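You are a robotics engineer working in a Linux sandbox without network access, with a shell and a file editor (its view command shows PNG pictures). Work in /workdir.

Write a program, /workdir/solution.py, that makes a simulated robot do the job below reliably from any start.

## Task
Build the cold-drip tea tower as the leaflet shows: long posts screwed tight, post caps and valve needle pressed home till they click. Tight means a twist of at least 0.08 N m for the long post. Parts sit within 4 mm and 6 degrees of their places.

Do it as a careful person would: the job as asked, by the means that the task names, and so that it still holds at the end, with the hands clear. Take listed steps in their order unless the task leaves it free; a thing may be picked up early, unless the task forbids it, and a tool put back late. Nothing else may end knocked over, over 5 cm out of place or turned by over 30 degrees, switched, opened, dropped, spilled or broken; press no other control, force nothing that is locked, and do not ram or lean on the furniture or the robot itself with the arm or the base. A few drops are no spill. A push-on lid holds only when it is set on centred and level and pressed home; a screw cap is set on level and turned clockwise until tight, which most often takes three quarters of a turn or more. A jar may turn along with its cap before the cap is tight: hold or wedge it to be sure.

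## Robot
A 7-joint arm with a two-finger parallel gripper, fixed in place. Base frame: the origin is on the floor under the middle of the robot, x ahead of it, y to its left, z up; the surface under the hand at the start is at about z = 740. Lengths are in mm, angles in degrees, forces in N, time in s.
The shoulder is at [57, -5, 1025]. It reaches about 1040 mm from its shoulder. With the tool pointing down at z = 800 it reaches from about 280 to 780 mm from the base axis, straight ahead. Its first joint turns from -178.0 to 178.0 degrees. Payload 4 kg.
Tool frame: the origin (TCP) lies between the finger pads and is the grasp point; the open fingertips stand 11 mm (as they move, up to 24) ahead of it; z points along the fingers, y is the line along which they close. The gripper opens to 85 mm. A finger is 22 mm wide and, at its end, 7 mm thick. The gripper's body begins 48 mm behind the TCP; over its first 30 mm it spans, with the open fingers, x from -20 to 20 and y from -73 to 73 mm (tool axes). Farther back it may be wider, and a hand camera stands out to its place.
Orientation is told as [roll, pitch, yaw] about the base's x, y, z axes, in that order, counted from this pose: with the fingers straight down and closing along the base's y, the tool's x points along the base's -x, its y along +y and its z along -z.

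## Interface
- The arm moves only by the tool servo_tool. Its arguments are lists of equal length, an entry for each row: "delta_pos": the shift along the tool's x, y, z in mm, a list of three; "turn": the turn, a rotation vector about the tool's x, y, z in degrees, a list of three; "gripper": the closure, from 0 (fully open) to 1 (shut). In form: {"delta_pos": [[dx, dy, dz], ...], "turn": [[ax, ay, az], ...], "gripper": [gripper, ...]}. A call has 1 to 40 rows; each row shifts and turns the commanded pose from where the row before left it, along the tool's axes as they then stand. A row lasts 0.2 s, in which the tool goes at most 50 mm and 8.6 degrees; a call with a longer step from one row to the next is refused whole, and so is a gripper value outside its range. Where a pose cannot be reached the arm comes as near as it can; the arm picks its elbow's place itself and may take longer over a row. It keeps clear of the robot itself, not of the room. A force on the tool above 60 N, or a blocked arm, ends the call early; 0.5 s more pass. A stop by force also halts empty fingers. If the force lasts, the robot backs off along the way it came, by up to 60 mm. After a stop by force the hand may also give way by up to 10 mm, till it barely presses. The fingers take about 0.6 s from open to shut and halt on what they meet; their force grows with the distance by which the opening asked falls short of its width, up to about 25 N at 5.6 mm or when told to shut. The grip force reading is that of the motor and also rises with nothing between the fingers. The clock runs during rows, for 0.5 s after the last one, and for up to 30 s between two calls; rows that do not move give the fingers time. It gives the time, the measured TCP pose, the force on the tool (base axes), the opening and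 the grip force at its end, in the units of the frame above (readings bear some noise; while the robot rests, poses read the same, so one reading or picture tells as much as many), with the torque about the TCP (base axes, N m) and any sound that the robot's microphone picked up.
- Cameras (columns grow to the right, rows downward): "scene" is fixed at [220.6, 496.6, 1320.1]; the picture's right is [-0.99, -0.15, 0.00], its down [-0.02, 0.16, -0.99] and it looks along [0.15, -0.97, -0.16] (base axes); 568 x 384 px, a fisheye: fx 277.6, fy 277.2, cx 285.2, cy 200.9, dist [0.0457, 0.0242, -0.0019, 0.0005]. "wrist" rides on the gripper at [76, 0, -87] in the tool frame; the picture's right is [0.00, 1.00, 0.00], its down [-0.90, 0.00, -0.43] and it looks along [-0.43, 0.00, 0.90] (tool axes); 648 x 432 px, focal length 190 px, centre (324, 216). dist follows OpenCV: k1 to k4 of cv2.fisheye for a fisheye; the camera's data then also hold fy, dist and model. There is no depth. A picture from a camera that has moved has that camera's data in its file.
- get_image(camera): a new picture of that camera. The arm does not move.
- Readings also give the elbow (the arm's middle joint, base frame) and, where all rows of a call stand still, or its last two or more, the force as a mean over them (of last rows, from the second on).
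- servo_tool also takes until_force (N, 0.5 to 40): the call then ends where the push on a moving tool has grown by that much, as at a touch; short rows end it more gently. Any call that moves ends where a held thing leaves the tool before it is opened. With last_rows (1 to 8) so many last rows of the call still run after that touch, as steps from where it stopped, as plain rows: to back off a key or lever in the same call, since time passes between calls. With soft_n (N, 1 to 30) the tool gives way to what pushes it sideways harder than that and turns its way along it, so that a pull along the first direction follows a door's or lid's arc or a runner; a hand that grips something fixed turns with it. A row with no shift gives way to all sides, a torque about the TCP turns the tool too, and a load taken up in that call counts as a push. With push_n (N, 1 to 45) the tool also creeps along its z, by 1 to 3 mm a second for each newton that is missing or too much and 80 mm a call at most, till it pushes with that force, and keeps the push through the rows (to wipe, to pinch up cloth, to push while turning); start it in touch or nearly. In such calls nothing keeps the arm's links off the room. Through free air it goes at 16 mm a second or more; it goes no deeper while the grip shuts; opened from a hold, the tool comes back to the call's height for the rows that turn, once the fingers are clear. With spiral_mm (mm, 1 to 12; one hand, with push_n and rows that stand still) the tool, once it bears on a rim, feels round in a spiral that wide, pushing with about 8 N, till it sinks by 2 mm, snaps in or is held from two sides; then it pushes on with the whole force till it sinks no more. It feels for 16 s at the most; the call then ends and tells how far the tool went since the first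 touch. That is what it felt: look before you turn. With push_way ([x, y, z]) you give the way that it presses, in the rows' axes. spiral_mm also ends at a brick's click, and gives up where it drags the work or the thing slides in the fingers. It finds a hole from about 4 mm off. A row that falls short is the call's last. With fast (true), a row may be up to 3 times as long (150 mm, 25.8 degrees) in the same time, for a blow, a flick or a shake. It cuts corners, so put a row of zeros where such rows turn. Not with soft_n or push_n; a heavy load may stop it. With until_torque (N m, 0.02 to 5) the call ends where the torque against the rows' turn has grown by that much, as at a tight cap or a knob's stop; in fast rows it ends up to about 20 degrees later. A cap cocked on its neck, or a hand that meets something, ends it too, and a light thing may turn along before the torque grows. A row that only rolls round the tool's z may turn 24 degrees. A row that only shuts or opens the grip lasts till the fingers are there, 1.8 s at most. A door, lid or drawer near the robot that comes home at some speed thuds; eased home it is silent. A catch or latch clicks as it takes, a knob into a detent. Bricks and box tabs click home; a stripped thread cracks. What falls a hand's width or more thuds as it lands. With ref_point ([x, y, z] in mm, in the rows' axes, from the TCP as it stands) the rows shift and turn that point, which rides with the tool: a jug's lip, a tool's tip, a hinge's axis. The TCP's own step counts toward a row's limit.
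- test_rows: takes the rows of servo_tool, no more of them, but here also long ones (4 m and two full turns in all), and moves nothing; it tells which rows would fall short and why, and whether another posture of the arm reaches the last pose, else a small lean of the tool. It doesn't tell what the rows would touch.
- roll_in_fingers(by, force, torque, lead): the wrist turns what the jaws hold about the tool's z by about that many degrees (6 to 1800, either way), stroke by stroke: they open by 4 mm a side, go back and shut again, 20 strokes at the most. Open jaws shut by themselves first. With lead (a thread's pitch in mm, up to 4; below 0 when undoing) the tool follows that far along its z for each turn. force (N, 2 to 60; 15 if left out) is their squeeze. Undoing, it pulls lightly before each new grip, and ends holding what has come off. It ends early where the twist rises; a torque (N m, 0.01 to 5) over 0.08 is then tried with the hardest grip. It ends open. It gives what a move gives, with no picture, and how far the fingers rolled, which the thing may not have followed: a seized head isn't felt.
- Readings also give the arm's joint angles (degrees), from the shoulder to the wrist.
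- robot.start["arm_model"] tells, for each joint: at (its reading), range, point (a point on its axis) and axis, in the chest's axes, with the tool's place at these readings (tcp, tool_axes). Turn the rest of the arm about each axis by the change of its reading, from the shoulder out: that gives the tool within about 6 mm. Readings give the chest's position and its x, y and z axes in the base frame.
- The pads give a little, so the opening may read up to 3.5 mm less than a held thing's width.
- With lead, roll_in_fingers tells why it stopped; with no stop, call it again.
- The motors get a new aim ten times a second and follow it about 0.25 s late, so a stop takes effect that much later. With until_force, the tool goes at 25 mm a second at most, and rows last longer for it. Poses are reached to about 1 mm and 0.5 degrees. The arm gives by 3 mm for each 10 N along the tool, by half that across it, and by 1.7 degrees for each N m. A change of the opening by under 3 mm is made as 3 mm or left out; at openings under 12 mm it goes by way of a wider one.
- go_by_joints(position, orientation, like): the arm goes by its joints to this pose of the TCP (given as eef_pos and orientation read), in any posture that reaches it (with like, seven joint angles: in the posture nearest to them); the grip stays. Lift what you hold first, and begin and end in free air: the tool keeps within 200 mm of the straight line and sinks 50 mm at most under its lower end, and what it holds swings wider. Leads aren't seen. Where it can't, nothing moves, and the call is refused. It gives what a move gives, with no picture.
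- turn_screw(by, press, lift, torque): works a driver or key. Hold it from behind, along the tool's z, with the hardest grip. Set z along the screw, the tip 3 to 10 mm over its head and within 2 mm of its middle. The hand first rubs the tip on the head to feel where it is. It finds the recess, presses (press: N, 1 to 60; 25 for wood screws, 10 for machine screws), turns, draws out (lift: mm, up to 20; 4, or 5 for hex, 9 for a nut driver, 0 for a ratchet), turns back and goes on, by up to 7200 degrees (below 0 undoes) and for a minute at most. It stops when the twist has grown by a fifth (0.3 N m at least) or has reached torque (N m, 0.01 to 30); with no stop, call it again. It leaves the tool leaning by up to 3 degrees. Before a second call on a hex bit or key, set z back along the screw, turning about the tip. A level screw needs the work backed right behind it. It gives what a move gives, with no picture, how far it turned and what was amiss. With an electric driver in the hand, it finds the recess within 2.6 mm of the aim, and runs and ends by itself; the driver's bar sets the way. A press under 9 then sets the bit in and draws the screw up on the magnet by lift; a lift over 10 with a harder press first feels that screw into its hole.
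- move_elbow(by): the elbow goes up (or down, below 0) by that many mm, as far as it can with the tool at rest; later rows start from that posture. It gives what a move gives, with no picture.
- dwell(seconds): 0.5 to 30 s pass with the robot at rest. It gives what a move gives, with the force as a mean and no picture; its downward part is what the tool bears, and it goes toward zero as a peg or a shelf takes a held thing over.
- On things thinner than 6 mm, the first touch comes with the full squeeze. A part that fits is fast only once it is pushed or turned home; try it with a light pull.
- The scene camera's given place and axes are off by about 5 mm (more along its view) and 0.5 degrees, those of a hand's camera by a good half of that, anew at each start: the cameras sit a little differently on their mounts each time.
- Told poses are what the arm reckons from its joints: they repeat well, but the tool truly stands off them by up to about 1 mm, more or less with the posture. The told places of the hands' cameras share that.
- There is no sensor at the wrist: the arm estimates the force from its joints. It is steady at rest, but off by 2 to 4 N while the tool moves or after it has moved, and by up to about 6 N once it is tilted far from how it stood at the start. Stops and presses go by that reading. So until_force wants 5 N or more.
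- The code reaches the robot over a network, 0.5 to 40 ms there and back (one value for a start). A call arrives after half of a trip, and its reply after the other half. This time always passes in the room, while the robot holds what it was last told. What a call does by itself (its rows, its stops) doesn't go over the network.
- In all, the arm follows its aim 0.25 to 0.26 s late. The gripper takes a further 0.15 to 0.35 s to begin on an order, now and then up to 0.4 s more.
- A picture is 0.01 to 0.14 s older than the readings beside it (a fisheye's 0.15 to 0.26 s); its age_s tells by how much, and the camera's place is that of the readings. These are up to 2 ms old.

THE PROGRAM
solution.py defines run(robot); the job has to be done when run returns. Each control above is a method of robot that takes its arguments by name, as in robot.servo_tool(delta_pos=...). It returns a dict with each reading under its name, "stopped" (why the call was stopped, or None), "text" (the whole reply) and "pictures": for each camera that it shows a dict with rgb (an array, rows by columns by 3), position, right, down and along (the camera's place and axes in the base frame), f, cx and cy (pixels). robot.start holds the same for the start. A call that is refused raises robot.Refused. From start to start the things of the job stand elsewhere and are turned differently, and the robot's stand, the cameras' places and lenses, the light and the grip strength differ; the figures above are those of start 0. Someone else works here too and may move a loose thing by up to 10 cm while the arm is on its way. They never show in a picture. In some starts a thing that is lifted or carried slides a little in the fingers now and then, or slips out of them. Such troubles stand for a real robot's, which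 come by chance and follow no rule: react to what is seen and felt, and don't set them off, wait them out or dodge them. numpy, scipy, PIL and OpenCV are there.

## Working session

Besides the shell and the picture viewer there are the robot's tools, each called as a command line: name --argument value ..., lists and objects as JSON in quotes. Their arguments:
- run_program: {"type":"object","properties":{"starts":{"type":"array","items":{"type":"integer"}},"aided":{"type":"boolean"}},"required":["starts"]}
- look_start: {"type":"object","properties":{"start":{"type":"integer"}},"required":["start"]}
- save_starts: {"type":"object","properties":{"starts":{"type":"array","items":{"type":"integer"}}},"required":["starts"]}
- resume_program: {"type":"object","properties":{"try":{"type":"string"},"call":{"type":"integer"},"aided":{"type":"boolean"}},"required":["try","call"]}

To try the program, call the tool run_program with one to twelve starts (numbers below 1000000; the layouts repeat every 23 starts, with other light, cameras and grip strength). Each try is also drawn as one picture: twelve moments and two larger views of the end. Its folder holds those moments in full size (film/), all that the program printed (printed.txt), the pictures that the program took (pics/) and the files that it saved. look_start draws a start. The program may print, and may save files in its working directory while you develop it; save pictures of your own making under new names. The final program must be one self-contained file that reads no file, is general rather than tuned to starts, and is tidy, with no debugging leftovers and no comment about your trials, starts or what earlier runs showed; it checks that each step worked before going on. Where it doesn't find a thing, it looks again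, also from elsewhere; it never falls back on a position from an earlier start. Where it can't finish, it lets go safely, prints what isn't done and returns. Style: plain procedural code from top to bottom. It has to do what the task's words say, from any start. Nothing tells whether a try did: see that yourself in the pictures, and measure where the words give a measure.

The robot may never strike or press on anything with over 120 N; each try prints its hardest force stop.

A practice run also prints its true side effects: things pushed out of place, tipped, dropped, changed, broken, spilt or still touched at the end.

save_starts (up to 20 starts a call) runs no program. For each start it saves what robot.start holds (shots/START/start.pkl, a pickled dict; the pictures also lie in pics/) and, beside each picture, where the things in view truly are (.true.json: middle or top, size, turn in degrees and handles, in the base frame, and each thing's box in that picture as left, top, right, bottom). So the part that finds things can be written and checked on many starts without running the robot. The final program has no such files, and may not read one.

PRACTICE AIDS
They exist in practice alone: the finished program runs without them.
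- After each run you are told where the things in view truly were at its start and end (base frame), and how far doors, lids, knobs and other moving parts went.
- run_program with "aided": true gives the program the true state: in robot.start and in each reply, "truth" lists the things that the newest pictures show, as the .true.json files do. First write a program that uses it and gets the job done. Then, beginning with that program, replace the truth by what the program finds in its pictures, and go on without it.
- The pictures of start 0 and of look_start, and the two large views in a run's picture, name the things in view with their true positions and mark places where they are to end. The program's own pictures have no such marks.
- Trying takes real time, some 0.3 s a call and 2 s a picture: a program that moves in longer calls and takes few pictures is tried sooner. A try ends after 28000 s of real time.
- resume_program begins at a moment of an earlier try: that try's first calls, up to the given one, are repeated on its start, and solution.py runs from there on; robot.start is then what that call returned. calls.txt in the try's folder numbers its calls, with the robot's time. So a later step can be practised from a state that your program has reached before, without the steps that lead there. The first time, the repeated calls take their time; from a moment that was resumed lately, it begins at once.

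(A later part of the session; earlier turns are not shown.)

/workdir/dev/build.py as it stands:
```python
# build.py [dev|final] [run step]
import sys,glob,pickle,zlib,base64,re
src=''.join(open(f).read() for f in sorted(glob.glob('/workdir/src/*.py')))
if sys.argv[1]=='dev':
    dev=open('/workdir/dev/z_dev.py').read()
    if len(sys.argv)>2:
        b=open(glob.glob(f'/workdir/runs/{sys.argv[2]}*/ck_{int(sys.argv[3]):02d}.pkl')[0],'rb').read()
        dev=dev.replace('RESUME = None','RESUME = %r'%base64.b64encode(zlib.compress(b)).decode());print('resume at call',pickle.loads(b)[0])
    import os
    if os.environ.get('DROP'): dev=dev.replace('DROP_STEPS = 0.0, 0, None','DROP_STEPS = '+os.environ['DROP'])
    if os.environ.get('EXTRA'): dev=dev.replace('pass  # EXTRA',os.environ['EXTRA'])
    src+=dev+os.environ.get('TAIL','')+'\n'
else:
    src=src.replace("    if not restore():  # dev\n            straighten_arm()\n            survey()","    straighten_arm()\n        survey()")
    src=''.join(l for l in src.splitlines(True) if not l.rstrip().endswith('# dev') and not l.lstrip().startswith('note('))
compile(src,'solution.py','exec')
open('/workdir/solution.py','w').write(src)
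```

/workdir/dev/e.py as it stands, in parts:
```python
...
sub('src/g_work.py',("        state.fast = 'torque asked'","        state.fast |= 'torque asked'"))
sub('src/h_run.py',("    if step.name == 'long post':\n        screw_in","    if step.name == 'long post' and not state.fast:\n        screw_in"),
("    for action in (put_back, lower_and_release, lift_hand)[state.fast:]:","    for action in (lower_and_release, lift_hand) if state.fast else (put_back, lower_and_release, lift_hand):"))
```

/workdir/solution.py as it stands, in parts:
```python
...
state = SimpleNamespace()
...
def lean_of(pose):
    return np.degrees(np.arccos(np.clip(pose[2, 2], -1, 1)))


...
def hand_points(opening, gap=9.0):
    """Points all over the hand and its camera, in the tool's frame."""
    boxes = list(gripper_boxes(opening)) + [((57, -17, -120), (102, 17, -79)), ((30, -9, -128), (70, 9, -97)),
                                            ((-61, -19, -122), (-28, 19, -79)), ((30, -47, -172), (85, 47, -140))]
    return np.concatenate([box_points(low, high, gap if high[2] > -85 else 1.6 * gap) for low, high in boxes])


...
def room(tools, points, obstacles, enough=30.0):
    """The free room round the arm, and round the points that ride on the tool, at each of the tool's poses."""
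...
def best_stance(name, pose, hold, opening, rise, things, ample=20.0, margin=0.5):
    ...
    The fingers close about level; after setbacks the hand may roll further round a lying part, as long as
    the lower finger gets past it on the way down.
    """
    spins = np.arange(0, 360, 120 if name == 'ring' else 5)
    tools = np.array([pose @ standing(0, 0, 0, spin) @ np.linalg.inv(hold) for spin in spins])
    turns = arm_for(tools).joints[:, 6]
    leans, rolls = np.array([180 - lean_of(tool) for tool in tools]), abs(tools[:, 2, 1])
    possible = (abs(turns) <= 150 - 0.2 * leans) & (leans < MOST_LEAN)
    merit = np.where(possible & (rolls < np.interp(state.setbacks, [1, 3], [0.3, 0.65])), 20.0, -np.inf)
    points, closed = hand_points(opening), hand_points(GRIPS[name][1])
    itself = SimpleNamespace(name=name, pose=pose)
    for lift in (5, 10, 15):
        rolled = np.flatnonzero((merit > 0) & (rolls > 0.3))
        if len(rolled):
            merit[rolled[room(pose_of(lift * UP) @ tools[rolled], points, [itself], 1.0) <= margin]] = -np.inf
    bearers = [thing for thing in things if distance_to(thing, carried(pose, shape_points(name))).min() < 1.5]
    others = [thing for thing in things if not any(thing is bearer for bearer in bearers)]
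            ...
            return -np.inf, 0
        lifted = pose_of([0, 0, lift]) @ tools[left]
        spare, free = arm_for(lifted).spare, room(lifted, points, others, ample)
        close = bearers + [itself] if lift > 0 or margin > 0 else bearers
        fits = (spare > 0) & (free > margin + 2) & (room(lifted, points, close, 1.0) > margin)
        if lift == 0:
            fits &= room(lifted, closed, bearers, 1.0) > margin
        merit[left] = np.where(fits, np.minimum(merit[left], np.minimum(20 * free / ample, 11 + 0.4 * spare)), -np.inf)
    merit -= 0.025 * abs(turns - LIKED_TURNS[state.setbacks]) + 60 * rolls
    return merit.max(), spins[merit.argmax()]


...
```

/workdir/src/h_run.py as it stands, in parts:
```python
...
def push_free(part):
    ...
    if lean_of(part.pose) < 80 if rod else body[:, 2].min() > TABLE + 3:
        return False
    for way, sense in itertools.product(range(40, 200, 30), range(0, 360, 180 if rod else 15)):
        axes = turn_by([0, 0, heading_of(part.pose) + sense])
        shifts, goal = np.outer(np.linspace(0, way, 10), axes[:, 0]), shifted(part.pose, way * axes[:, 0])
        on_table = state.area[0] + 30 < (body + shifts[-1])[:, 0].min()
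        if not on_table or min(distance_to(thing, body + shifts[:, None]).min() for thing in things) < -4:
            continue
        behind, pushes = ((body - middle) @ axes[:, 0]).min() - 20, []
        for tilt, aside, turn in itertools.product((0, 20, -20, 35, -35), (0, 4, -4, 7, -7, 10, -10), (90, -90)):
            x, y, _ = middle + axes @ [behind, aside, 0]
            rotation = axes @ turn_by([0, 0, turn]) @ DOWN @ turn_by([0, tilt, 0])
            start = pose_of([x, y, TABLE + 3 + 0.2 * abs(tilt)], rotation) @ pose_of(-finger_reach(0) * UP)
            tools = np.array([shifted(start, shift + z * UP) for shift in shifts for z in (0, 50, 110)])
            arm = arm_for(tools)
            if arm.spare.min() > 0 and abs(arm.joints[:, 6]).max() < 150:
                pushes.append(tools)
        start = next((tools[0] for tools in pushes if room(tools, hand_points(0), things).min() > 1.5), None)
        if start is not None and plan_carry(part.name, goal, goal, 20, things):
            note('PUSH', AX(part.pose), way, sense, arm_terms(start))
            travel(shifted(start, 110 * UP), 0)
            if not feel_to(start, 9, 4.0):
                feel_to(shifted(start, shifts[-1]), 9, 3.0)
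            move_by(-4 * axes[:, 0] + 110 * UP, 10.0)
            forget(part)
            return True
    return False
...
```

run_program --starts '[233,246,248,250,252,254,258,260]' --aided true

```text
start 233: the program ran to its end; ended at 1456 s after 734 calls; force stops 0; side effects: none; picture: runs/076_start233/film.png
truly, at the start (base frame, mm): tower base middle [581.0, -85.0, 757.0], turned -92.0 degrees; short post middle [456.0, 308.0, 791.0], turned 103.0 degrees; short post middle [505.0, 320.0, 791.0], turned 103.0 degrees; short post middle [553.0, 331.0, 791.0], turned 103.0 degrees; shelf ring middle [443.0, 135.0, 747.0], turned 111.0 degrees; shelf ring middle [638.0, 157.0, 747.0], turned 164.0 degrees; glass carafe middle [485.0, -257.0, 779.0], turned 8.0 degrees; carafe funnel middle [383.0, -39.0, 748.0], turned 131.0 degrees; short leaf glass middle [688.0, -249.0, 776.0], turned -61.0 degrees; tall water glass middle [693.0, -571.0, 787.0], turned -22.0 degrees; stemmed leaf filter middle [526.0, -499.0, 777.0], turned 129.0 degrees; drip spreader middle [376.0, -301.0, 748.0], turned -25.0 degrees; ice grid middle [806.0, -227.0, 773.0], turned -99.0 degrees; wooden lid middle [474.0, -416.0, 748.0], turned 77.0 degrees; long post middle [445.0, 355.0, 827.0], turned 103.0 degrees; post cap middle [391.0, -169.0, 750.0], turned 43.0 degrees
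truly, at the end (base frame, mm): tower base middle [581.0, -85.0, 757.0], turned -92.0 degrees; short post middle [550.0, -26.0, 959.0], turned 67.0 degrees; short post middle [647.0, -87.0, 959.0], turned 62.0 degrees; shelf ring middle [580.0, -85.0, 906.0], turned 148.0 degrees; shelf ring middle [580.0, -85.0, 987.0], turned 148.0 degrees; glass carafe middle [580.0, -85.0, 803.0], turned -22.0 degrees; carafe funnel middle [581.0, -84.0, 843.0], turned 134.0 degrees; short leaf glass middle [579.0, -85.0, 894.0], turned -133.0 degrees; tall water glass middle [580.0, -85.0, 1003.0], turned -4.0 degrees; drip spreader middle [580.0, -85.0, 932.0], turned 12.0 degrees; ice grid middle [579.0, -84.0, 1031.0], turned -87.0 degrees; wooden lid middle [580.0, -85.0, 1052.0], turned 115.0 degrees; long post middle [647.0, -87.0, 845.0], turned 42.0 degrees; post cap middle [545.0, -141.0, 1005.0], turned 55.0 degrees; long post middle [550.0, -26.0, 845.0], turned 103.0 degrees; post cap middle [550.0, -26.0, 1005.0], turned 69.0 degrees
Trouble: the long post slipped out of the fingers
Trouble: the leaf glass slipped out of the fingers
Trouble: the needle slipped out of the fingers
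END done 20 cpu 113 time 1456.3 MB 398

start 246: the program ran to its end; ended at 1461 s after 736 calls; force stops 0; side effects: none; picture: runs/076_start246/film.png
truly, at the start (base frame, mm): tower base middle [540.0, -22.0, 757.0], turned -88.0 degrees; short post middle [596.0, 377.0, 791.0], turned 74.0 degrees; short post middle [645.0, 364.0, 791.0], turned 74.0 degrees; short post middle [693.0, 351.0, 791.0], turned 74.0 degrees; shelf ring middle [443.0, 196.0, 747.0], turned 109.0 degrees; shelf ring middle [645.0, 200.0, 747.0], turned 160.0 degrees; glass carafe middle [750.0, -151.0, 779.0], turned 167.0 degrees; carafe funnel middle [635.0, -221.0, 748.0], turned 41.0 degrees; short leaf glass middle [724.0, -231.0, 767.0], turned 2.0 degrees; tall water glass middle [536.0, -540.0, 787.0], turned 80.0 degrees; stemmed leaf filter middle [433.0, -207.0, 777.0], turned 116.0 degrees; drip spreader middle [376.0, 26.0, 748.0], turned -119.0 degrees; ice grid middle [435.0, -407.0, 773.0], turned -89.0 degrees; wooden lid middle [526.0, -298.0, 748.0], turned 27.0 degrees; long post middle [609.0, 424.0, 827.0], turned 74.0 degrees; post cap middle [359.0, -458.0, 750.0], turned 145.0 degrees
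truly, at the end (base frame, mm): tower base middle [540.0, -22.0, 757.0], turned -88.0 degrees; short post middle [506.0, 34.0, 959.0], turned 72.0 degrees; shelf ring middle [541.0, -22.0, 906.0], turned 152.0 degrees; shelf ring middle [541.0, -22.0, 987.0], turned 152.0 degrees; glass carafe middle [541.0, -22.0, 803.0], turned -78.0 degrees; tall water glass middle [541.0, -22.0, 1003.0], turned 125.0 degrees; drip spreader middle [541.0, -22.0, 932.0], turned 15.0 degrees; ice grid middle [541.0, -22.0, 1031.0], turned -57.0 degrees; wooden lid middle [541.0, -21.0, 1052.0], turned 65.0 degrees; long post middle [506.0, 34.0, 845.0], turned 56.0 degrees; post cap middle [509.0, -80.0, 1005.0], turned -140.0 degrees; long post middle [509.0, -80.0, 845.0], turned 42.0 degrees; post cap middle [506.0, 34.0, 1005.0], turned 17.0 degrees; long post middle [606.0, -20.0, 845.0], turned 42.0 degrees; post cap middle [607.0, -20.0, 1005.0], turned -78.0 degrees; copper valve needle middle [540.0, -22.0, 1019.0], turned 32.0 degrees
Trouble: the spreader is not where it was
Trouble: the cap slipped out of the fingers
Trouble: the cap slipped out of the fingers
END done 20 cpu 135 time 1461.4 MB 377

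start 248: the program ran to its end; ended at 1610 s after 805 calls; force stops 0; side effects: none; picture: runs/076_start248/film.png
truly, at the start (base frame, mm): tower base middle [519.0, -72.0, 757.0], turned -90.0 degrees; short post middle [578.0, 316.0, 791.0], turned 80.0 degrees; short post middle [628.0, 308.0, 791.0], turned 80.0 degrees; short post middle [677.0, 299.0, 791.0], turned 80.0 degrees; shelf ring middle [473.0, 162.0, 747.0], turned 105.0 degrees; shelf ring middle [684.0, 139.0, 747.0], turned 87.0 degrees; glass carafe middle [700.0, -153.0, 779.0], turned 22.0 degrees; carafe funnel middle [721.0, -259.0, 748.0], turned -180.0 degrees; short leaf glass middle [745.0, -352.0, 767.0], turned -83.0 degrees; tall water glass middle [381.0, -556.0, 787.0], turned 16.0 degrees; stemmed leaf filter middle [397.0, -379.0, 777.0], turned -85.0 degrees; drip spreader middle [557.0, -380.0, 748.0], turned 11.0 degrees; ice grid middle [515.0, -521.0, 773.0], turned -59.0 degrees; wooden lid middle [531.0, -244.0, 748.0], turned -124.0 degrees; long post middle [587.0, 363.0, 827.0], turned 80.0 degrees; post cap middle [403.0, -282.0, 750.0], turned -105.0 degrees
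truly, at the end (base frame, mm): tower base middle [518.0, -73.0, 757.0], turned -90.0 degrees; short post middle [485.0, -130.0, 959.0], turned 46.0 degrees; shelf ring middle [518.0, -73.0, 906.0], turned 150.0 degrees; shelf ring middle [518.0, -73.0, 987.0], turned 150.0 degrees; glass carafe middle [518.0, -73.0, 803.0], turned -23.0 degrees; short leaf glass middle [518.0, -74.0, 894.0], turned -131.0 degrees; tall water glass middle [518.0, -73.0, 1003.0], turned 66.0 degrees; ice grid middle [518.0, -74.0, 1031.0], turned -9.0 degrees; wooden lid middle [519.0, -74.0, 1052.0], turned -104.0 degrees; long post middle [584.0, -72.0, 845.0], turned 35.0 degrees; post cap middle [485.0, -16.0, 1005.0], turned -74.0 degrees; long post middle [485.0, -130.0, 845.0], turned 45.0 degrees; post cap middle [485.0, -130.0, 1005.0], turned -77.0 degrees; post cap middle [584.0, -73.0, 1005.0], turned -57.0 degrees; copper valve needle middle [518.0, -73.0, 1019.0], turned 36.0 degrees
Trouble: the leaf glass is not where it was
Trouble: the cap slipped out of the fingers
Trouble: the cap slipped out of the fingers
Trouble: the cap is not where it was
END done 20 cpu 178 time 1609.8 MB 368

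start 250: the program ran to its end; ended at 1085 s after 547 calls; force stops 0; side effects: none; picture: runs/076_start250/film.png
truly, at the start (base frame, mm): tower base middle [464.0, 130.0, 757.0], turned -90.0 degrees; short post middle [353.0, 483.0, 791.0], turned 94.0 degrees; short post middle [403.0, 486.0, 791.0], turned 94.0 degrees; short post middle [453.0, 490.0, 791.0], turned 94.0 degrees; shelf ring middle [349.0, 342.0, 747.0], turned 110.0 degrees; shelf ring middle [541.0, 342.0, 747.0], turned 160.0 degrees; glass carafe middle [642.0, 50.0, 779.0], turned 39.0 degrees; carafe funnel middle [425.0, -125.0, 748.0], turned 68.0 degrees; short leaf glass middle [746.0, -66.0, 776.0], turned -113.0 degrees; tall water glass middle [688.0, -242.0, 787.0], turned 48.0 degrees; stemmed leaf filter middle [323.0, -339.0, 777.0], turned -129.0 degrees; drip spreader middle [310.0, 81.0, 748.0], turned 153.0 degrees; ice grid middle [456.0, -37.0, 773.0], turned -20.0 degrees; wooden lid middle [327.0, -78.0, 748.0], turned 28.0 degrees; long post middle [350.0, 531.0, 827.0], turned 94.0 degrees; post cap middle [374.0, -282.0, 750.0], turned -79.0 degrees
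truly, at the end (base frame, mm): tower base middle [464.0, 130.0, 757.0], turned -90.0 degrees; short post middle [431.0, 188.0, 959.0], turned 89.0 degrees; shelf ring middle [464.0, 131.0, 987.0], turned 150.0 degrees; shelf ring middle [464.0, 131.0, 906.0], turned 150.0 degrees; glass carafe middle [464.0, 131.0, 803.0], turned 94.0 degrees; tall water glass middle [463.0, 132.0, 1003.0], turned 89.0 degrees; ice grid middle [463.0, 131.0, 1031.0], turned -84.0 degrees; wooden lid middle [463.0, 131.0, 1052.0], turned 64.0 degrees; long post middle [431.0, 188.0, 845.0], turned 100.0 degrees; post cap middle [431.0, 73.0, 1005.0], turned -30.0 degrees; post cap middle [530.0, 131.0, 1005.0], turned 39.0 degrees; post cap middle [431.0, 188.0, 1005.0], turned 169.0 degrees; copper valve needle middle [463.0, 131.0, 1019.0], turned 39.0 degrees
END done 20 cpu 55 time 1085.1 MB 360

start 252: the program ran to its end; ended at 1180 s after 585 calls; force stops 0; side effects: none; picture: runs/076_start252/film.png
truly, at the start (base frame, mm): tower base middle [581.0, -79.0, 757.0], turned 89.0 degrees; short post middle [431.0, 312.0, 791.0], turned 80.0 degrees; short post middle [480.0, 304.0, 791.0], turned 80.0 degrees; short post middle [529.0, 296.0, 791.0], turned 80.0 degrees; shelf ring middle [421.0, 145.0, 747.0], turned 118.0 degrees; shelf ring middle [632.0, 161.0, 747.0], turned -7.0 degrees; glass carafe middle [656.0, -249.0, 779.0], turned 86.0 degrees; carafe funnel middle [343.0, -43.0, 748.0], turned -160.0 degrees; short leaf glass middle [695.0, -395.0, 776.0], turned 9.0 degrees; tall water glass middle [450.0, -351.0, 787.0], turned 9.0 degrees; stemmed leaf filter middle [361.0, -174.0, 777.0], turned 6.0 degrees; drip spreader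 middle [331.0, -508.0, 748.0], turned -128.0 degrees; ice grid middle [454.0, -265.0, 773.0], turned 29.0 degrees; wooden lid middle [365.0, -260.0, 748.0], turned 15.0 degrees; long post middle [439.0, 360.0, 827.0], turned 80.0 degrees; post cap middle [377.0, -372.0, 750.0], turned 151.0 degrees
truly, at the end (base frame, mm): tower base middle [581.0, -79.0, 757.0], turned 89.0 degrees; short post middle [515.0, -78.0, 959.0], turned 54.0 degrees; short post middle [613.0, -137.0, 959.0], turned 28.0 degrees; shelf ring middle [581.0, -80.0, 987.0], turned 89.0 degrees; shelf ring middle [582.0, -79.0, 906.0], turned -31.0 degrees; glass carafe middle [582.0, -80.0, 803.0], turned 109.0 degrees; carafe funnel middle [582.0, -79.0, 843.0], turned 154.0 degrees; short leaf glass middle [582.0, -80.0, 894.0], turned 33.0 degrees; tall water glass middle [582.0, -79.0, 1003.0], turned 43.0 degrees; drip spreader middle [583.0, -80.0, 932.0], turned -78.0 degrees; ice grid middle [582.0, -80.0, 1031.0], turned -2.0 degrees; wooden lid middle [583.0, -79.0, 1052.0], turned 40.0 degrees; post cap middle [515.0, -78.0, 1005.0], turned -168.0 degrees; long post middle [515.0, -78.0, 845.0], turned 60.0 degrees; post cap middle [616.0, -23.0, 1005.0], turned -163.0 degrees; long post middle [613.0, -137.0, 845.0], turned 34.0 degrees
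Trouble: the cap slipped out of the fingers
Trouble: the fingers missed the cap
END done 20 cpu 73 time 1180.2 MB 361

start 254: the program ran to its end; ended at 1292 s after 646 calls; force stops 0; side effects: none; picture: runs/076_start254/film.png
truly, at the start (base frame, mm): tower base middle [564.0, 30.0, 757.0], turned -90.0 degrees; short post middle [464.0, 425.0, 791.0], turned 80.0 degrees; short post middle [513.0, 416.0, 791.0], turned 80.0 degrees; short post middle [563.0, 408.0, 791.0], turned 80.0 degrees; shelf ring middle [457.0, 251.0, 747.0], turned 107.0 degrees; shelf ring middle [682.0, 272.0, 747.0], turned -96.0 degrees; glass carafe middle [754.0, -54.0, 779.0], turned 149.0 degrees; carafe funnel middle [394.0, 88.0, 748.0], turned -172.0 degrees; short leaf glass middle [777.0, -175.0, 776.0], turned -109.0 degrees; tall water glass middle [654.0, -478.0, 770.0], turned 2.0 degrees; stemmed leaf filter middle [492.0, -170.0, 777.0], turned -22.0 degrees; drip spreader middle [453.0, -285.0, 748.0], turned -107.0 degrees; ice grid middle [743.0, -377.0, 773.0], turned -102.0 degrees; wooden lid middle [393.0, -158.0, 748.0], turned 91.0 degrees; long post middle [472.0, 472.0, 827.0], turned 80.0 degrees; post cap middle [605.0, -176.0, 750.0], turned -90.0 degrees
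truly, at the end (base frame, mm): tower base middle [564.0, 30.0, 757.0], turned -90.0 degrees; short post middle [532.0, 88.0, 959.0], turned 75.0 degrees; shelf ring middle [565.0, 31.0, 987.0], turned 150.0 degrees; shelf ring middle [565.0, 30.0, 906.0], turned -90.0 degrees; glass carafe middle [565.0, 30.0, 803.0], turned -146.0 degrees; short leaf glass middle [566.0, 30.0, 894.0], turned -89.0 degrees; tall water glass middle [565.0, 32.0, 1003.0], turned 140.0 degrees; ice grid middle [564.0, 31.0, 1031.0], turned -68.0 degrees; wooden lid middle [565.0, 31.0, 1052.0], turned 121.0 degrees; long post middle [531.0, -27.0, 845.0], turned 65.0 degrees; post cap middle [531.0, -27.0, 1005.0], turned -44.0 degrees; long post middle [630.0, 30.0, 845.0], turned 42.0 degrees; post cap middle [631.0, 30.0, 1005.0], turned 149.0 degrees; long post middle [532.0, 87.0, 845.0], turned 105.0 degrees; post cap middle [532.0, 88.0, 1005.0], turned -167.0 degrees; copper valve needle middle [564.0, 31.0, 1019.0], turned 33.0 degrees
Trouble: the funnel is not where it was
Trouble: the cap slipped out of the fingers
END done 20 cpu 98 time 1292.3 MB 381

start 258: the program ran to its end; ended at 1087 s after 544 calls; force stops 0; side effects: none; picture: runs/076_start258/film.png
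truly, at the start (base frame, mm): tower base middle [600.0, -22.0, 757.0], turned -88.0 degrees; short post middle [502.0, 361.0, 791.0], turned 85.0 degrees; short post middle [551.0, 356.0, 791.0], turned 85.0 degrees; short post middle [601.0, 351.0, 791.0], turned 85.0 degrees; shelf ring middle [503.0, 206.0, 747.0], turned 103.0 degrees; shelf ring middle [719.0, 208.0, 747.0], turned 161.0 degrees; glass carafe middle [841.0, -138.0, 779.0], turned 29.0 degrees; carafe funnel middle [604.0, -295.0, 748.0], turned -77.0 degrees; short leaf glass middle [563.0, -182.0, 776.0], turned -86.0 degrees; tall water glass middle [919.0, -256.0, 787.0], turned 125.0 degrees; stemmed leaf filter middle [435.0, -35.0, 777.0], turned 86.0 degrees; drip spreader middle [524.0, -295.0, 748.0], turned 83.0 degrees; ice grid middle [482.0, -422.0, 773.0], turned -69.0 degrees; wooden lid middle [423.0, -124.0, 748.0], turned -179.0 degrees; long post middle [506.0, 408.0, 827.0], turned 85.0 degrees; post cap middle [419.0, -192.0, 750.0], turned -122.0 degrees
truly, at the end (base frame, mm): tower base middle [601.0, -22.0, 757.0], turned -89.0 degrees; short post middle [566.0, 35.0, 959.0], turned 67.0 degrees; short post middle [667.0, -20.0, 959.0], turned 45.0 degrees; shelf ring middle [601.0, -21.0, 906.0], turned 151.0 degrees; shelf ring middle [601.0, -21.0, 987.0], turned -88.0 degrees; glass carafe middle [601.0, -22.0, 803.0], turned -115.0 degrees; short leaf glass middle [601.0, -21.0, 894.0], turned -35.0 degrees; tall water glass middle [600.0, -21.0, 1003.0], turned 156.0 degrees; ice grid middle [601.0, -21.0, 1031.0], turned -63.0 degrees; wooden lid middle [601.0, -21.0, 1052.0], turned -162.0 degrees; long post middle [667.0, -20.0, 845.0], turned 36.0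 degrees; post cap middle [569.0, -80.0, 1005.0], turned -55.0 degrees; long post middle [566.0, 34.0, 845.0], turned 72.0 degrees; post cap middle [667.0, -20.0, 1005.0], turned -97.0 degrees; long post middle [569.0, -80.0, 845.0], turned 41.0 degrees; post cap middle [566.0, 35.0, 1005.0], turned 15.0 degrees
END done 20 cpu 56 time 1086.6 MB 355

start 260: the program ran to its end; ended at 1261 s after 625 calls; force stops 0; side effects: none; picture: runs/076_start260/film.png
truly, at the start (base frame, mm): tower base middle [451.0, -78.0, 757.0], turned -91.0 degrees; short post middle [525.0, 294.0, 791.0], turned 97.0 degrees; short post middle [574.0, 300.0, 791.0], turned 97.0 degrees; short post middle [624.0, 305.0, 791.0], turned 97.0 degrees; shelf ring middle [349.0, 142.0, 747.0], turned 110.0 degrees; shelf ring middle [541.0, 142.0, 747.0], turned 160.0 degrees; glass carafe middle [659.0, -156.0, 779.0], turned 95.0 degrees; carafe funnel middle [441.0, -521.0, 748.0], turned 5.0 degrees; short leaf glass middle [676.0, -270.0, 776.0], turned -131.0 degrees; tall water glass middle [287.0, -198.0, 787.0], turned 67.0 degrees; stemmed leaf filter middle [385.0, -226.0, 777.0], turned -125.0 degrees; drip spreader middle [511.0, -248.0, 748.0], turned -57.0 degrees; ice grid middle [452.0, -438.0, 773.0], turned 167.0 degrees; wooden lid middle [303.0, -441.0, 748.0], turned 4.0 degrees; long post middle [519.0, 342.0, 827.0], turned 97.0 degrees; post cap middle [383.0, -297.0, 750.0], turned -41.0 degrees
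truly, at the end (base frame, mm): tower base middle [451.0, -78.0, 757.0], turned -91.0 degrees; short post middle [418.0, -20.0, 959.0], turned 67.0 degrees; short post middle [517.0, -79.0, 959.0], turned 55.0 degrees; shelf ring middle [451.0, -78.0, 906.0], turned 29.0 degrees; shelf ring middle [451.0, -78.0, 987.0], turned 149.0 degrees; glass carafe middle [451.0, -77.0, 803.0], turned 49.0 degrees; carafe funnel middle [451.0, -77.0, 843.0], turned 48.0 degrees; short leaf glass middle [451.0, -77.0, 894.0], turned -117.0 degrees; tall water glass middle [450.0, -78.0, 1003.0], turned 95.0 degrees; drip spreader middle [451.0, -77.0, 932.0], turned -38.0 degrees; ice grid middle [449.0, -78.0, 1031.0], turned 146.0 degrees; wooden lid middle [450.0, -78.0, 1052.0], turned 53.0 degrees; post cap middle [517.0, -79.0, 1005.0], turned -5.0 degrees; long post middle [419.0, -20.0, 845.0], turned 75.0 degrees; post cap middle [417.0, -134.0, 1005.0], turned -49.0 degrees; long post middle [517.0, -79.0, 845.0], turned 53.0 degrees
Trouble: the filter slipped out of the fingers
Trouble: the filter is not where it was
Trouble: the cap slipped out of the fingers
END done 20 cpu 81 time 1260.9 MB 360
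```

```bash
cd /workdir && for d in runs/076_*; do echo "== $d"; awk '/STEP 18/{p=1} /STEP 19/{p=0} p' $d/log.txt | sed -E 's/ +/ /g' | grep -E "way|bearer|short|held" | sed -E 's/way \[[^]]*\]//; s/terms.*//; s/(short [-0-9.]+ \[[^]]*\]).*/\1/' | tr '\n' ';' | cut -c1-900; echo; done; grep -h -E "PUSH|ASIDE" runs/076_*/log.txt | sed -E 's/ +/ /g' | cut -c1-150
```

```text
== runs/076_start233
[679]  merit 5.48 open 33 tilt 32.0 ;[699] held [ 0.73 0.07 -0.07 -0.05 0.22 -0. ] 0.77 free [ 0.76 0.07 -0.57 -0.07 0.23 -0. ] 0.78;[699] bearer [ 0. -0.] 0.0 [-0.82 -0.27] 0.0 ;[705] short -0.07 [0.22 0.13];[709] bearer [ 0.03 -0.04] 0.85 [0.04 0. ] 0.86 ;

== runs/076_start246
[679]  merit 2.77 open 33 tilt 32.0 ;[701] held [ 0.1 0.16 -0.04 -0.07 -0.01 -0. ] 0.75 free [ 0.13 0.15 -0.37 -0.11 -0.03 -0. ] 0.74;[701] bearer [0. 0.] 0.0 [-0.74 -1.1 ] 0.0 ;[707] short -0.18 [ 0.26 -0.39];[711] bearer [-0.02 0.09] 0.69 [ 0.04 -0.03] 0.67 ;

== runs/076_start248
[750]  merit 2.69 open 33 tilt 32.0 ;[770] held [ 0.24 0.04 -0.03 0.05 -0.06 -0. ] 0.73 free [ 0.29 0.05 -0.41 0.08 -0.11 -0. ] 0.73;[770] bearer [ 0. -0.] 0.0 [-1.39 -0.55] 0.0 ;[776] short 0.13 [0.25 0.35];[780] bearer [-0.05 0.06] 0.61 [0.01 0.04] 0.61 ;

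== runs/076_start250
[487]  merit 1.36 open 33 tilt 32.0 ;[504] held [-0.01 0.11 0.07 -0.01 0.1 0. ] 0.83 free [-0.13 0.02 -0.85 -0.05 1.32 0. ] 0.77;[504] bearer [-0.01 0.25] 0.62 [-0.07 0.32] 0.62 ;[510] short 0.35 [-0.52 0.81];[515] bearer [0.03 0.39] 0.62 [-0.02 0.5 ] 0.63 ;

== runs/076_start252
[530]  merit 2.38 open 33 tilt 32.0 ;[546] held [-0.04 -0.11 -0.03 0.06 0.02 0. ] 0.84 free [-0.1 -0.15 -0.22 0.07 0.08 0. ] 0.85;[546] bearer [0. 0.] 0.0 [-2.36 -2.88] 0.0 ;[552] short 0.06 [ 0.83 -0.62];[556] bearer [ 0.06 -0.02] 0.78 [0.12 0.13] 0.77 ;

== runs/076_start254
[585]  merit 4.21 open 33 tilt 32.0 ;[604] held [-0.07 -0.11 0.02 0.06 0.15 0. ] 0.72 free [-0.32 -0.17 0.16 0.08 0.39 0. ] 0.69;[604] bearer [0. 0.] 0.0 [-2.14 -3.57] 0.0 ;[611] short 0.2 [0.36 0.21];[616] bearer [-0.06 -0.06] 0.69 [-0.01 -0.1 ] 0.67 ;

== runs/076_start258
[482]  merit 3.04 open 33 tilt 32.0 ;[506] held [ 0.36 0.08 -0.02 0.02 0.28 -0. ] 0.7 free [ 0.38 0.07 -0.05 0.03 0.31 -0. ] 0.72;[506] bearer [ 0. -0.] 0.0 [-1.07 -0.38] 0.0 ;[512] short -0.14 [ 1.03 -0.64];[516] bearer [0.06 0.03] 0.77 [ 0.09 -0.07] 0.77 ;

== runs/076_start260
[571]  merit 1.61 open 33 tilt 32.0 ;[588] held [-0.2 -0.14 0.05 0. -0.03 -0. ] 0.74 free [-0.37 -0.14 0.15 -0. 0.05 -0. ] 0.75;[588] bearer [-0.09 0.03] 0.55 [-0.15 -0.02] 0.56 ;[594] short -0.28 [ 0.52 -0.94];[598] bearer [0.37 0.49] 0.65 [0.5 0.58] 0.63 ;

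[245] ASIDE leaf glass [ 688.58 -236.27 763.61 -0.56 56.95] [459.21 94.02 763.61 -17.84 54.08] 83.7 room 5.81
[603] ASIDE needle [701.97 143.9 743.95 27.62 -50.2 ] [566.2 158.32 743.95 -56.52 9.4 ] 90.0 room 17.31
[463] ASIDE cap [ 545.92 -211.92 760.5 -0. -0. ] [451.49 292.12 749.5 -53.04 21.68] 90.0 room 14.92
[43] ASIDE leaf glass [ 710.35 -358.24 763.61 56.33 8.35] [392.44 382.48 763.61 15.22 -54.88] 83.7 room 13.7
[505] ASIDE cap [ 395.46 -526.01 749.5 -19.88 53.74] [512.17 186.76 749.5 -56.87 6.94] 90.0 room 2.41
[526] ASIDE cap [ 395.28 -526.09 749.5 -19.02 54.05] [512.17 186.76 749.5 -56.87 6.94] 90.0 room 2.91
[575] ASIDE cap [511.44 185.86 749.5 -57.06 5.19] [508.16 196.19 749.5 -34.45 -45.78] 90.0 room 17.55
[43] ASIDE water glass [ 652.4 -430.75 769.7 1.04 -57.29] [ 397.79 -409.97 769.7 -11.93 56.04] 90.0 room 15.94
```

```bash
cd /workdir && python - <<'E'
p='src/h_run.py';s=open(p).read()
old="""        behind, pushes = ((body - middle) @ axes[:, 0]).min() - 20, []
"""
new="""        along, across, _ = ((body - middle) @ axes).T
        behind, pushes = along[abs(across) < 25].min() - 20, []
"""
assert old in s;s=s.replace(old,new)
old="""        start = next((tools[0] for tools in pushes if room(tools, hand_points(0), things).min() > 1.5), None)
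"""
new="""        start = next((tools[0] for tools in pushes if room(tools[:3], hand_points(0), [part]).min() > 1.5
                      and room(tools, hand_points(0), things).min() > 1.5), None)
"""
assert old in s;s=s.replace(old,new)
open(p,'w').write(s)
E
TAIL='
_fetch, PUSHED = fetch, set()
def fetch(step):
    parts = [p for p in state.things if p.name == step.name and not p.built]
    part = max(parts, key=lambda p: lean_of(p.pose))
    key = (state.done, lean_of(part.pose) > 15)
    if key not in PUSHED and (key[1] or state.done in (3, 4, 7, 8, 12, 13, 18, 19)):
        PUSHED.add(key)
        at = middle_of(part.name, part.pose)
        if push_free(part): return note("PUSHED from", part.name, at.round(), round(lean_of(part.pose)))
        note("NOPUSH", part.name, round(lean_of(part.pose)))
    _fetch(step)
_lift_off = lift_off
def lift_off(part, way):
    if abs(grip_on(part, way)[2, 1]) > 0.1: note("ROLL", part.name, abs(grip_on(part, way)[2, 1]))
    _lift_off(part, way)
' DROP='0.7, 12, (3, 7, 9, 13, 18)' python dev/build.py dev && python - <<'E'
s=open('/workdir/solution.py').read()
a="np.interp(state.setbacks, [1, 3], [0.3, 0.65])";b="+ 60 * rolls"
assert a in s and b in s
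s=s.replace(a,"0.65").replace(b,"+ (20 * abs(rolls - 0.58) if ample == 20 and 60 < lean_of(pose) < 120 else 60 * rolls)")
open('/workdir/solution.py','w').write(s)
E
```

```text
(no output)
```

run_program --starts '[247,249,251,253,255,257]' --aided true

```text
start 247: the program ran to its end; ended at 1676 s after 811 calls; force stops 0; side effects: none; picture: runs/077_start247/film.png
truly, at the start (base frame, mm): tower base middle [514.0, 130.0, 757.0], turned -90.0 degrees; short post middle [473.0, 523.0, 791.0], turned 111.0 degrees; short post middle [520.0, 541.0, 791.0], turned 111.0 degrees; short post middle [566.0, 558.0, 791.0], turned 111.0 degrees; shelf ring middle [387.0, 357.0, 747.0], turned -3.0 degrees; shelf ring middle [594.0, 358.0, 747.0], turned 159.0 degrees; glass carafe middle [351.0, 84.0, 779.0], turned -135.0 degrees; carafe funnel middle [520.0, -21.0, 748.0], turned 179.0 degrees; short leaf glass middle [568.0, -403.0, 776.0], turned -30.0 degrees; tall water glass middle [339.0, -236.0, 787.0], turned 177.0 degrees; stemmed leaf filter middle [783.0, -90.0, 777.0], turned -148.0 degrees; drip spreader middle [695.0, 47.0, 748.0], turned -123.0 degrees; ice grid middle [444.0, -226.0, 773.0], turned -40.0 degrees; wooden lid middle [315.0, 190.0, 748.0], turned 107.0 degrees; long post middle [456.0, 568.0, 827.0], turned 111.0 degrees; post cap middle [520.0, -212.0, 750.0], turned 12.0 degrees
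truly, at the end (base frame, mm): tower base middle [514.0, 130.0, 757.0], turned -90.0 degrees; short post middle [481.0, 188.0, 959.0], turned 116.0 degrees; short post middle [580.0, 130.0, 959.0], turned 76.0 degrees; shelf ring middle [515.0, 131.0, 906.0], turned 30.0 degrees; shelf ring middle [514.0, 130.0, 987.0], turned 150.0 degrees; glass carafe middle [514.0, 130.0, 803.0], turned -107.0 degrees; short leaf glass middle [515.0, 131.0, 894.0], turned -69.0 degrees; tall water glass middle [514.0, 131.0, 1003.0], turned -129.0 degrees; drip spreader middle [515.0, 132.0, 932.0], turned -119.0 degrees; ice grid middle [514.0, 131.0, 1031.0], turned 2.0 degrees; wooden lid middle [514.0, 132.0, 1052.0], turned 93.0 degrees; long post middle [481.0, 187.0, 845.0], turned 87.0 degrees; post cap middle [481.0, 73.0, 1005.0], turned 28.0 degrees; long post middle [481.0, 73.0, 845.0], turned 66.0 degrees; post cap middle [580.0, 130.0, 1005.0], turned 57.0 degrees; long post middle [580.0, 130.0, 845.0], turned 77.0 degrees
Trouble: the carafe slipped out of the fingers
Trouble: the short post slipped out of the fingers
END done 20 cpu 160 time 1676.3 MB 367

start 249: the program ran to its end; ended at 2415 s after 1147 calls; force stops 0; side effects: none; picture: runs/077_start249/film.png
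truly, at the start (base frame, mm): tower base middle [537.0, 119.0, 757.0], turned -178.0 degrees; short post middle [337.0, 510.0, 791.0], turned 106.0 degrees; short post middle [385.0, 524.0, 791.0], turned 106.0 degrees; short post middle [433.0, 538.0, 791.0], turned 106.0 degrees; shelf ring middle [312.0, 284.0, 747.0], turned 10.0 degrees; shelf ring middle [517.0, 347.0, 747.0], turned 70.0 degrees; glass carafe middle [548.0, -37.0, 779.0], turned 81.0 degrees; carafe funnel middle [322.0, 122.0, 748.0], turned -148.0 degrees; short leaf glass middle [706.0, -143.0, 776.0], turned 31.0 degrees; tall water glass middle [323.0, -290.0, 787.0], turned 96.0 degrees; stemmed leaf filter middle [385.0, 34.0, 777.0], turned -28.0 degrees; drip spreader middle [313.0, -158.0, 748.0], turned -90.0 degrees; ice grid middle [441.0, -329.0, 773.0], turned -15.0 degrees; wooden lid middle [429.0, -78.0, 748.0], turned 105.0 degrees; long post middle [324.0, 556.0, 827.0], turned 106.0 degrees; post cap middle [470.0, -166.0, 750.0], turned 9.0 degrees
truly, at the end (base frame, mm): tower base middle [537.0, 119.0, 757.0], turned -179.0 degrees; short post middle [479.0, 151.0, 959.0], turned 88.0 degrees; short post middle [593.0, 153.0, 959.0], turned 83.0 degrees; shelf ring middle [536.0, 118.0, 987.0], turned -59.0 degrees; shelf ring middle [537.0, 119.0, 906.0], turned 61.0 degrees; glass carafe middle [536.0, 119.0, 803.0], turned 0.0 degrees; carafe funnel middle [535.0, 119.0, 843.0], turned -145.0 degrees; short leaf glass middle [537.0, 119.0, 894.0], turned 57.0 degrees; tall water glass middle [537.0, 118.0, 1003.0], turned 162.0 degrees; drip spreader middle [537.0, 119.0, 932.0], turned -144.0 degrees; ice grid middle [537.0, 118.0, 1031.0], turned -154.0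 degrees; wooden lid middle [537.0, 118.0, 1052.0], turned 133.0 degrees; long post middle [593.0, 153.0, 845.0], turned 97.0 degrees; post cap middle [538.0, 53.0, 1005.0], turned 21.0 degrees; long post middle [479.0, 150.0, 845.0], turned 103.0 degrees; post cap middle [593.0, 153.0, 1005.0], turned -104.0 degrees
Trouble: the filter slipped out of the fingers
Trouble: the filter is not where it was
Trouble: the filter is not where it was
Trouble: the cap slipped out of the fingers
Trouble: the ice grid slipped out of the fingers
Trouble: the fingers met something
END done 20 cpu 479 time 2415.3 MB 366

start 251: the program ran to its end; ended at 2206 s after 1055 calls; force stops 0; side effects: none; picture: runs/077_start251/film.png
truly, at the start (base frame, mm): tower base middle [495.0, 30.0, 757.0], turned -90.0 degrees; short post middle [474.0, 416.0, 791.0], turned 79.0 degrees; short post middle [523.0, 406.0, 791.0], turned 79.0 degrees; short post middle [572.0, 397.0, 791.0], turned 79.0 degrees; shelf ring middle [349.0, 242.0, 747.0], turned 110.0 degrees; shelf ring middle [557.0, 253.0, 747.0], turned 163.0 degrees; glass carafe middle [759.0, -206.0, 779.0], turned 127.0 degrees; carafe funnel middle [382.0, -184.0, 748.0], turned 78.0 degrees; short leaf glass middle [317.0, -39.0, 776.0], turned 69.0 degrees; tall water glass middle [440.0, -474.0, 787.0], turned -20.0 degrees; stemmed leaf filter middle [474.0, -120.0, 777.0], turned 40.0 degrees; drip spreader middle [411.0, -381.0, 748.0], turned 112.0 degrees; ice grid middle [323.0, -319.0, 773.0], turned -64.0 degrees; wooden lid middle [598.0, -164.0, 748.0], turned 74.0 degrees; long post middle [483.0, 463.0, 827.0], turned 79.0 degrees; post cap middle [394.0, -256.0, 750.0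], turned -75.0 degrees
truly, at the end (base frame, mm): tower base middle [495.0, 30.0, 757.0], turned -90.0 degrees; short post middle [462.0, 87.0, 959.0], turned 76.0 degrees; shelf ring middle [495.0, 29.0, 987.0], turned 30.0 degrees; shelf ring middle [495.0, 30.0, 906.0], turned 150.0 degrees; glass carafe middle [496.0, 29.0, 803.0], turned 28.0 degrees; carafe funnel middle [495.0, 30.0, 843.0], turned 165.0 degrees; tall water glass middle [495.0, 30.0, 1003.0], turned 20.0 degrees; drip spreader middle [496.0, 31.0, 932.0], turned 153.0 degrees; ice grid middle [495.0, 30.0, 1031.0], turned -9.0 degrees; wooden lid middle [496.0, 30.0, 1052.0], turned 79.0 degrees; long post middle [462.0, -27.0, 845.0], turned 29.0 degrees; post cap middle [462.0, 87.0, 1005.0], turned -40.0 degrees; long post middle [462.0, 87.0, 845.0], turned 80.0 degrees; post cap middle [462.0, -27.0, 1005.0], turned -48.0 degrees; long post middle [561.0, 30.0, 845.0], turned 44.0 degrees; post cap middle [561.0, 30.0, 1005.0], turned 110.0 degrees
Trouble: the carafe slipped out of the fingers
Trouble: the filter slipped out of the fingers
Trouble: the short post slipped out of the fingers
Trouble: the cap slipped out of the fingers
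Trouble: the ice grid slipped out of the fingers
END done 20 cpu 470 time 2206.3 MB 363

start 253: the program ran to its end; ended at 1680 s after 792 calls; force stops 0; side effects: none; picture: runs/077_start253/film.png
truly, at the start (base frame, mm): tower base middle [523.0, -44.0, 757.0], turned -90.0 degrees; short post middle [465.0, 362.0, 791.0], turned 74.0 degrees; short post middle [513.0, 348.0, 791.0], turned 74.0 degrees; short post middle [561.0, 334.0, 791.0], turned 74.0 degrees; shelf ring middle [401.0, 168.0, 747.0], turned 111.0 degrees; shelf ring middle [627.0, 207.0, 747.0], turned 174.0 degrees; glass carafe middle [765.0, -150.0, 779.0], turned -96.0 degrees; carafe funnel middle [670.0, 52.0, 748.0], turned 20.0 degrees; short leaf glass middle [588.0, -519.0, 776.0], turned -136.0 degrees; tall water glass middle [801.0, -289.0, 787.0], turned 45.0 degrees; stemmed leaf filter middle [442.0, -524.0, 777.0], turned 58.0 degrees; drip spreader middle [464.0, -360.0, 748.0], turned 108.0 degrees; ice grid middle [532.0, -191.0, 773.0], turned 80.0 degrees; wooden lid middle [430.0, -258.0, 748.0], turned -175.0 degrees; long post middle [478.0, 408.0, 827.0], turned 74.0 degrees; post cap middle [672.0, -132.0, 750.0], turned 172.0 degrees
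truly, at the end (base frame, mm): tower base middle [523.0, -44.0, 757.0], turned -90.0 degrees; short post middle [490.0, -101.0, 959.0], turned 49.0 degrees; short post middle [491.0, 13.0, 959.0], turned 69.0 degrees; shelf ring middle [524.0, -44.0, 987.0], turned 30.0 degrees; shelf ring middle [524.0, -44.0, 906.0], turned 150.0 degrees; glass carafe middle [524.0, -44.0, 803.0], turned 28.0 degrees; carafe funnel middle [523.0, -43.0, 843.0], turned 6.0 degrees; short leaf glass middle [524.0, -43.0, 894.0], turned -97.0 degrees; tall water glass middle [522.0, -44.0, 1003.0], turned 59.0 degrees; drip spreader middle [524.0, -44.0, 932.0], turned 140.0 degrees; ice grid middle [522.0, -44.0, 1031.0], turned 52.0 degrees; wooden lid middle [523.0, -44.0, 1052.0], turned -145.0 degrees; long post middle [490.0, -101.0, 845.0], turned 54.0 degrees; post cap middle [491.0, 13.0, 1005.0], turned -179.0 degrees; long post middle [589.0, -44.0, 845.0], turned 29.0 degrees; post cap middle [490.0, -101.0, 1005.0], turned -90.0 degrees
Trouble: the carafe slipped out of the fingers
Trouble: the ice grid slipped out of the fingers
END done 20 cpu 166 time 1680.2 MB 361

start 255: the program ran to its end; ended at 1940 s after 913 calls; force stops 0; side effects: none; picture: runs/077_start255/film.png
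truly, at the start (base frame, mm): tower base middle [400.0, -91.0, 757.0], turned -180.0 degrees; short post middle [510.0, 320.0, 791.0], turned 80.0 degrees; short post middle [559.0, 312.0, 791.0], turned 80.0 degrees; short post middle [608.0, 303.0, 791.0], turned 80.0 degrees; shelf ring middle [344.0, 154.0, 747.0], turned 110.0 degrees; shelf ring middle [562.0, 177.0, 747.0], turned 179.0 degrees; glass carafe middle [577.0, -74.0, 779.0], turned -45.0 degrees; carafe funnel middle [567.0, -246.0, 748.0], turned -158.0 degrees; short leaf glass middle [700.0, -158.0, 776.0], turned -130.0 degrees; tall water glass middle [759.0, -318.0, 787.0], turned 64.0 degrees; stemmed leaf filter middle [304.0, -518.0, 777.0], turned -42.0 degrees; drip spreader middle [337.0, -432.0, 748.0], turned -140.0 degrees; ice grid middle [507.0, -586.0, 773.0], turned 117.0 degrees; wooden lid middle [330.0, -272.0, 748.0], turned 44.0 degrees; long post middle [518.0, 368.0, 827.0], turned 80.0 degrees; post cap middle [348.0, -354.0, 750.0], turned -6.0 degrees
truly, at the end (base frame, mm): tower base middle [400.0, -91.0, 757.0], turned 180.0 degrees; short post middle [458.0, -58.0, 959.0], turned 55.0 degrees; short post middle [344.0, -58.0, 959.0], turned 39.0 degrees; shelf ring middle [401.0, -91.0, 906.0], turned -60.0 degrees; shelf ring middle [400.0, -91.0, 987.0], turned 180.0 degrees; glass carafe middle [401.0, -92.0, 803.0], turned -81.0 degrees; carafe funnel middle [400.0, -92.0, 843.0], turned 129.0 degrees; short leaf glass middle [401.0, -91.0, 894.0], turned -130.0 degrees; tall water glass middle [400.0, -90.0, 1003.0], turned -179.0 degrees; drip spreader middle [401.0, -91.0, 932.0], turned -108.0 degrees; ice grid middle [400.0, -91.0, 1031.0],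 turned 60.0 degrees; wooden lid middle [400.0, -92.0, 1052.0], turned 89.0 degrees; post cap middle [458.0, -58.0, 1005.0], turned 35.0 degrees; long post middle [343.0, -58.0, 845.0], turned 62.0 degrees; post cap middle [400.0, -157.0, 1005.0], turned -52.0 degrees; long post middle [458.0, -58.0, 845.0], turned 61.0 degrees
Trouble: the cap slipped out of the fingers
Trouble: the water glass slipped out of the fingers
Trouble: the ice grid slipped out of the fingers
END done 20 cpu 213 time 1939.7 MB 357

start 257: the program ran to its end; ended at 3483 s after 1519 calls; force stops 1, the hardest at 60 N; side effects: none; picture: runs/077_start257/film.png
truly, at the start (base frame, mm): tower base middle [488.0, 11.0, 757.0], turned 103.0 degrees; short post middle [497.0, 390.0, 791.0], turned 97.0 degrees; short post middle [547.0, 396.0, 791.0], turned 97.0 degrees; short post middle [597.0, 402.0, 791.0], turned 97.0 degrees; shelf ring middle [399.0, 242.0, 747.0], turned 110.0 degrees; shelf ring middle [601.0, 242.0, 747.0], turned 161.0 degrees; glass carafe middle [554.0, -180.0, 779.0], turned 95.0 degrees; carafe funnel middle [790.0, -275.0, 748.0], turned -2.0 degrees; short leaf glass middle [529.0, -297.0, 767.0], turned -114.0 degrees; tall water glass middle [558.0, -448.0, 787.0], turned -8.0 degrees; stemmed leaf filter middle [323.0, -375.0, 777.0], turned -108.0 degrees; drip spreader middle [447.0, -296.0, 748.0], turned -107.0 degrees; ice grid middle [464.0, -157.0, 773.0], turned -96.0 degrees; wooden lid middle [367.0, -174.0, 748.0], turned 125.0 degrees; long post middle [492.0, 438.0, 827.0], turned 97.0 degrees; post cap middle [317.0, 70.0, 750.0], turned -14.0 degrees
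truly, at the end (base frame, mm): tower base middle [487.0, 15.0, 757.0], turned 107.0 degrees; short post middle [422.0, -1.0, 959.0], turned 60.0 degrees; short post middle [501.0, 82.0, 959.0], turned 56.0 degrees; short post middle [535.0, -30.0, 959.0], turned 61.0 degrees; shelf ring middle [482.0, 20.0, 996.0], turned -13.0 degrees; shelf ring middle [487.0, 16.0, 906.0], turned 107.0 degrees; glass carafe middle [486.0, 16.0, 803.0], turned 163.0 degrees; carafe funnel middle [486.0, 16.0, 843.0], turned -156.0 degrees; short leaf glass middle [486.0, 16.0, 894.0], turned -103.0 degrees; tall water glass middle [558.0, -448.0, 787.0], turned -8.0 degrees; drip spreader middle [487.0, 15.0, 932.0], turned -50.0 degrees; ice grid middle [464.0, -157.0, 773.0], turned -96.0 degrees; wooden lid middle [367.0, -174.0, 748.0], turned 125.0 degrees; long post middle [424.0, -4.0, 845.0], turned 83.0 degrees; post cap middle [320.0, 72.0, 750.0], turned -66.0 degrees; long post middle [535.0, -30.0, 845.0], turned 54.0 degrees
Trouble: the carafe slipped out of the fingers
Trouble: the leaf glass does not go into its seat
Trouble: the leaf glass does not go into its seat
Trouble: the short post slipped out of the fingers
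Trouble: the arm was stopped: stopped in row 12: the force on the tool passed its limit at 60 N (the readings are from after the stop); the commanded pose is now the measured one
Trouble: the cap does not go into its seat
Trouble: the cap does not go into its seat
Trouble: the cap cannot be lined up
Trouble: the cap does not go into its seat
Trouble: the cap does not go into its seat
Trouble: the cap does not go into its seat
Trouble: the cap does not go into its seat
Stopped: the cap does not go into its seat
Not done: cap, cap, cap, water glass, needle, ice grid, lid
END done 13 cpu 298 time 3483.2 MB 380
```

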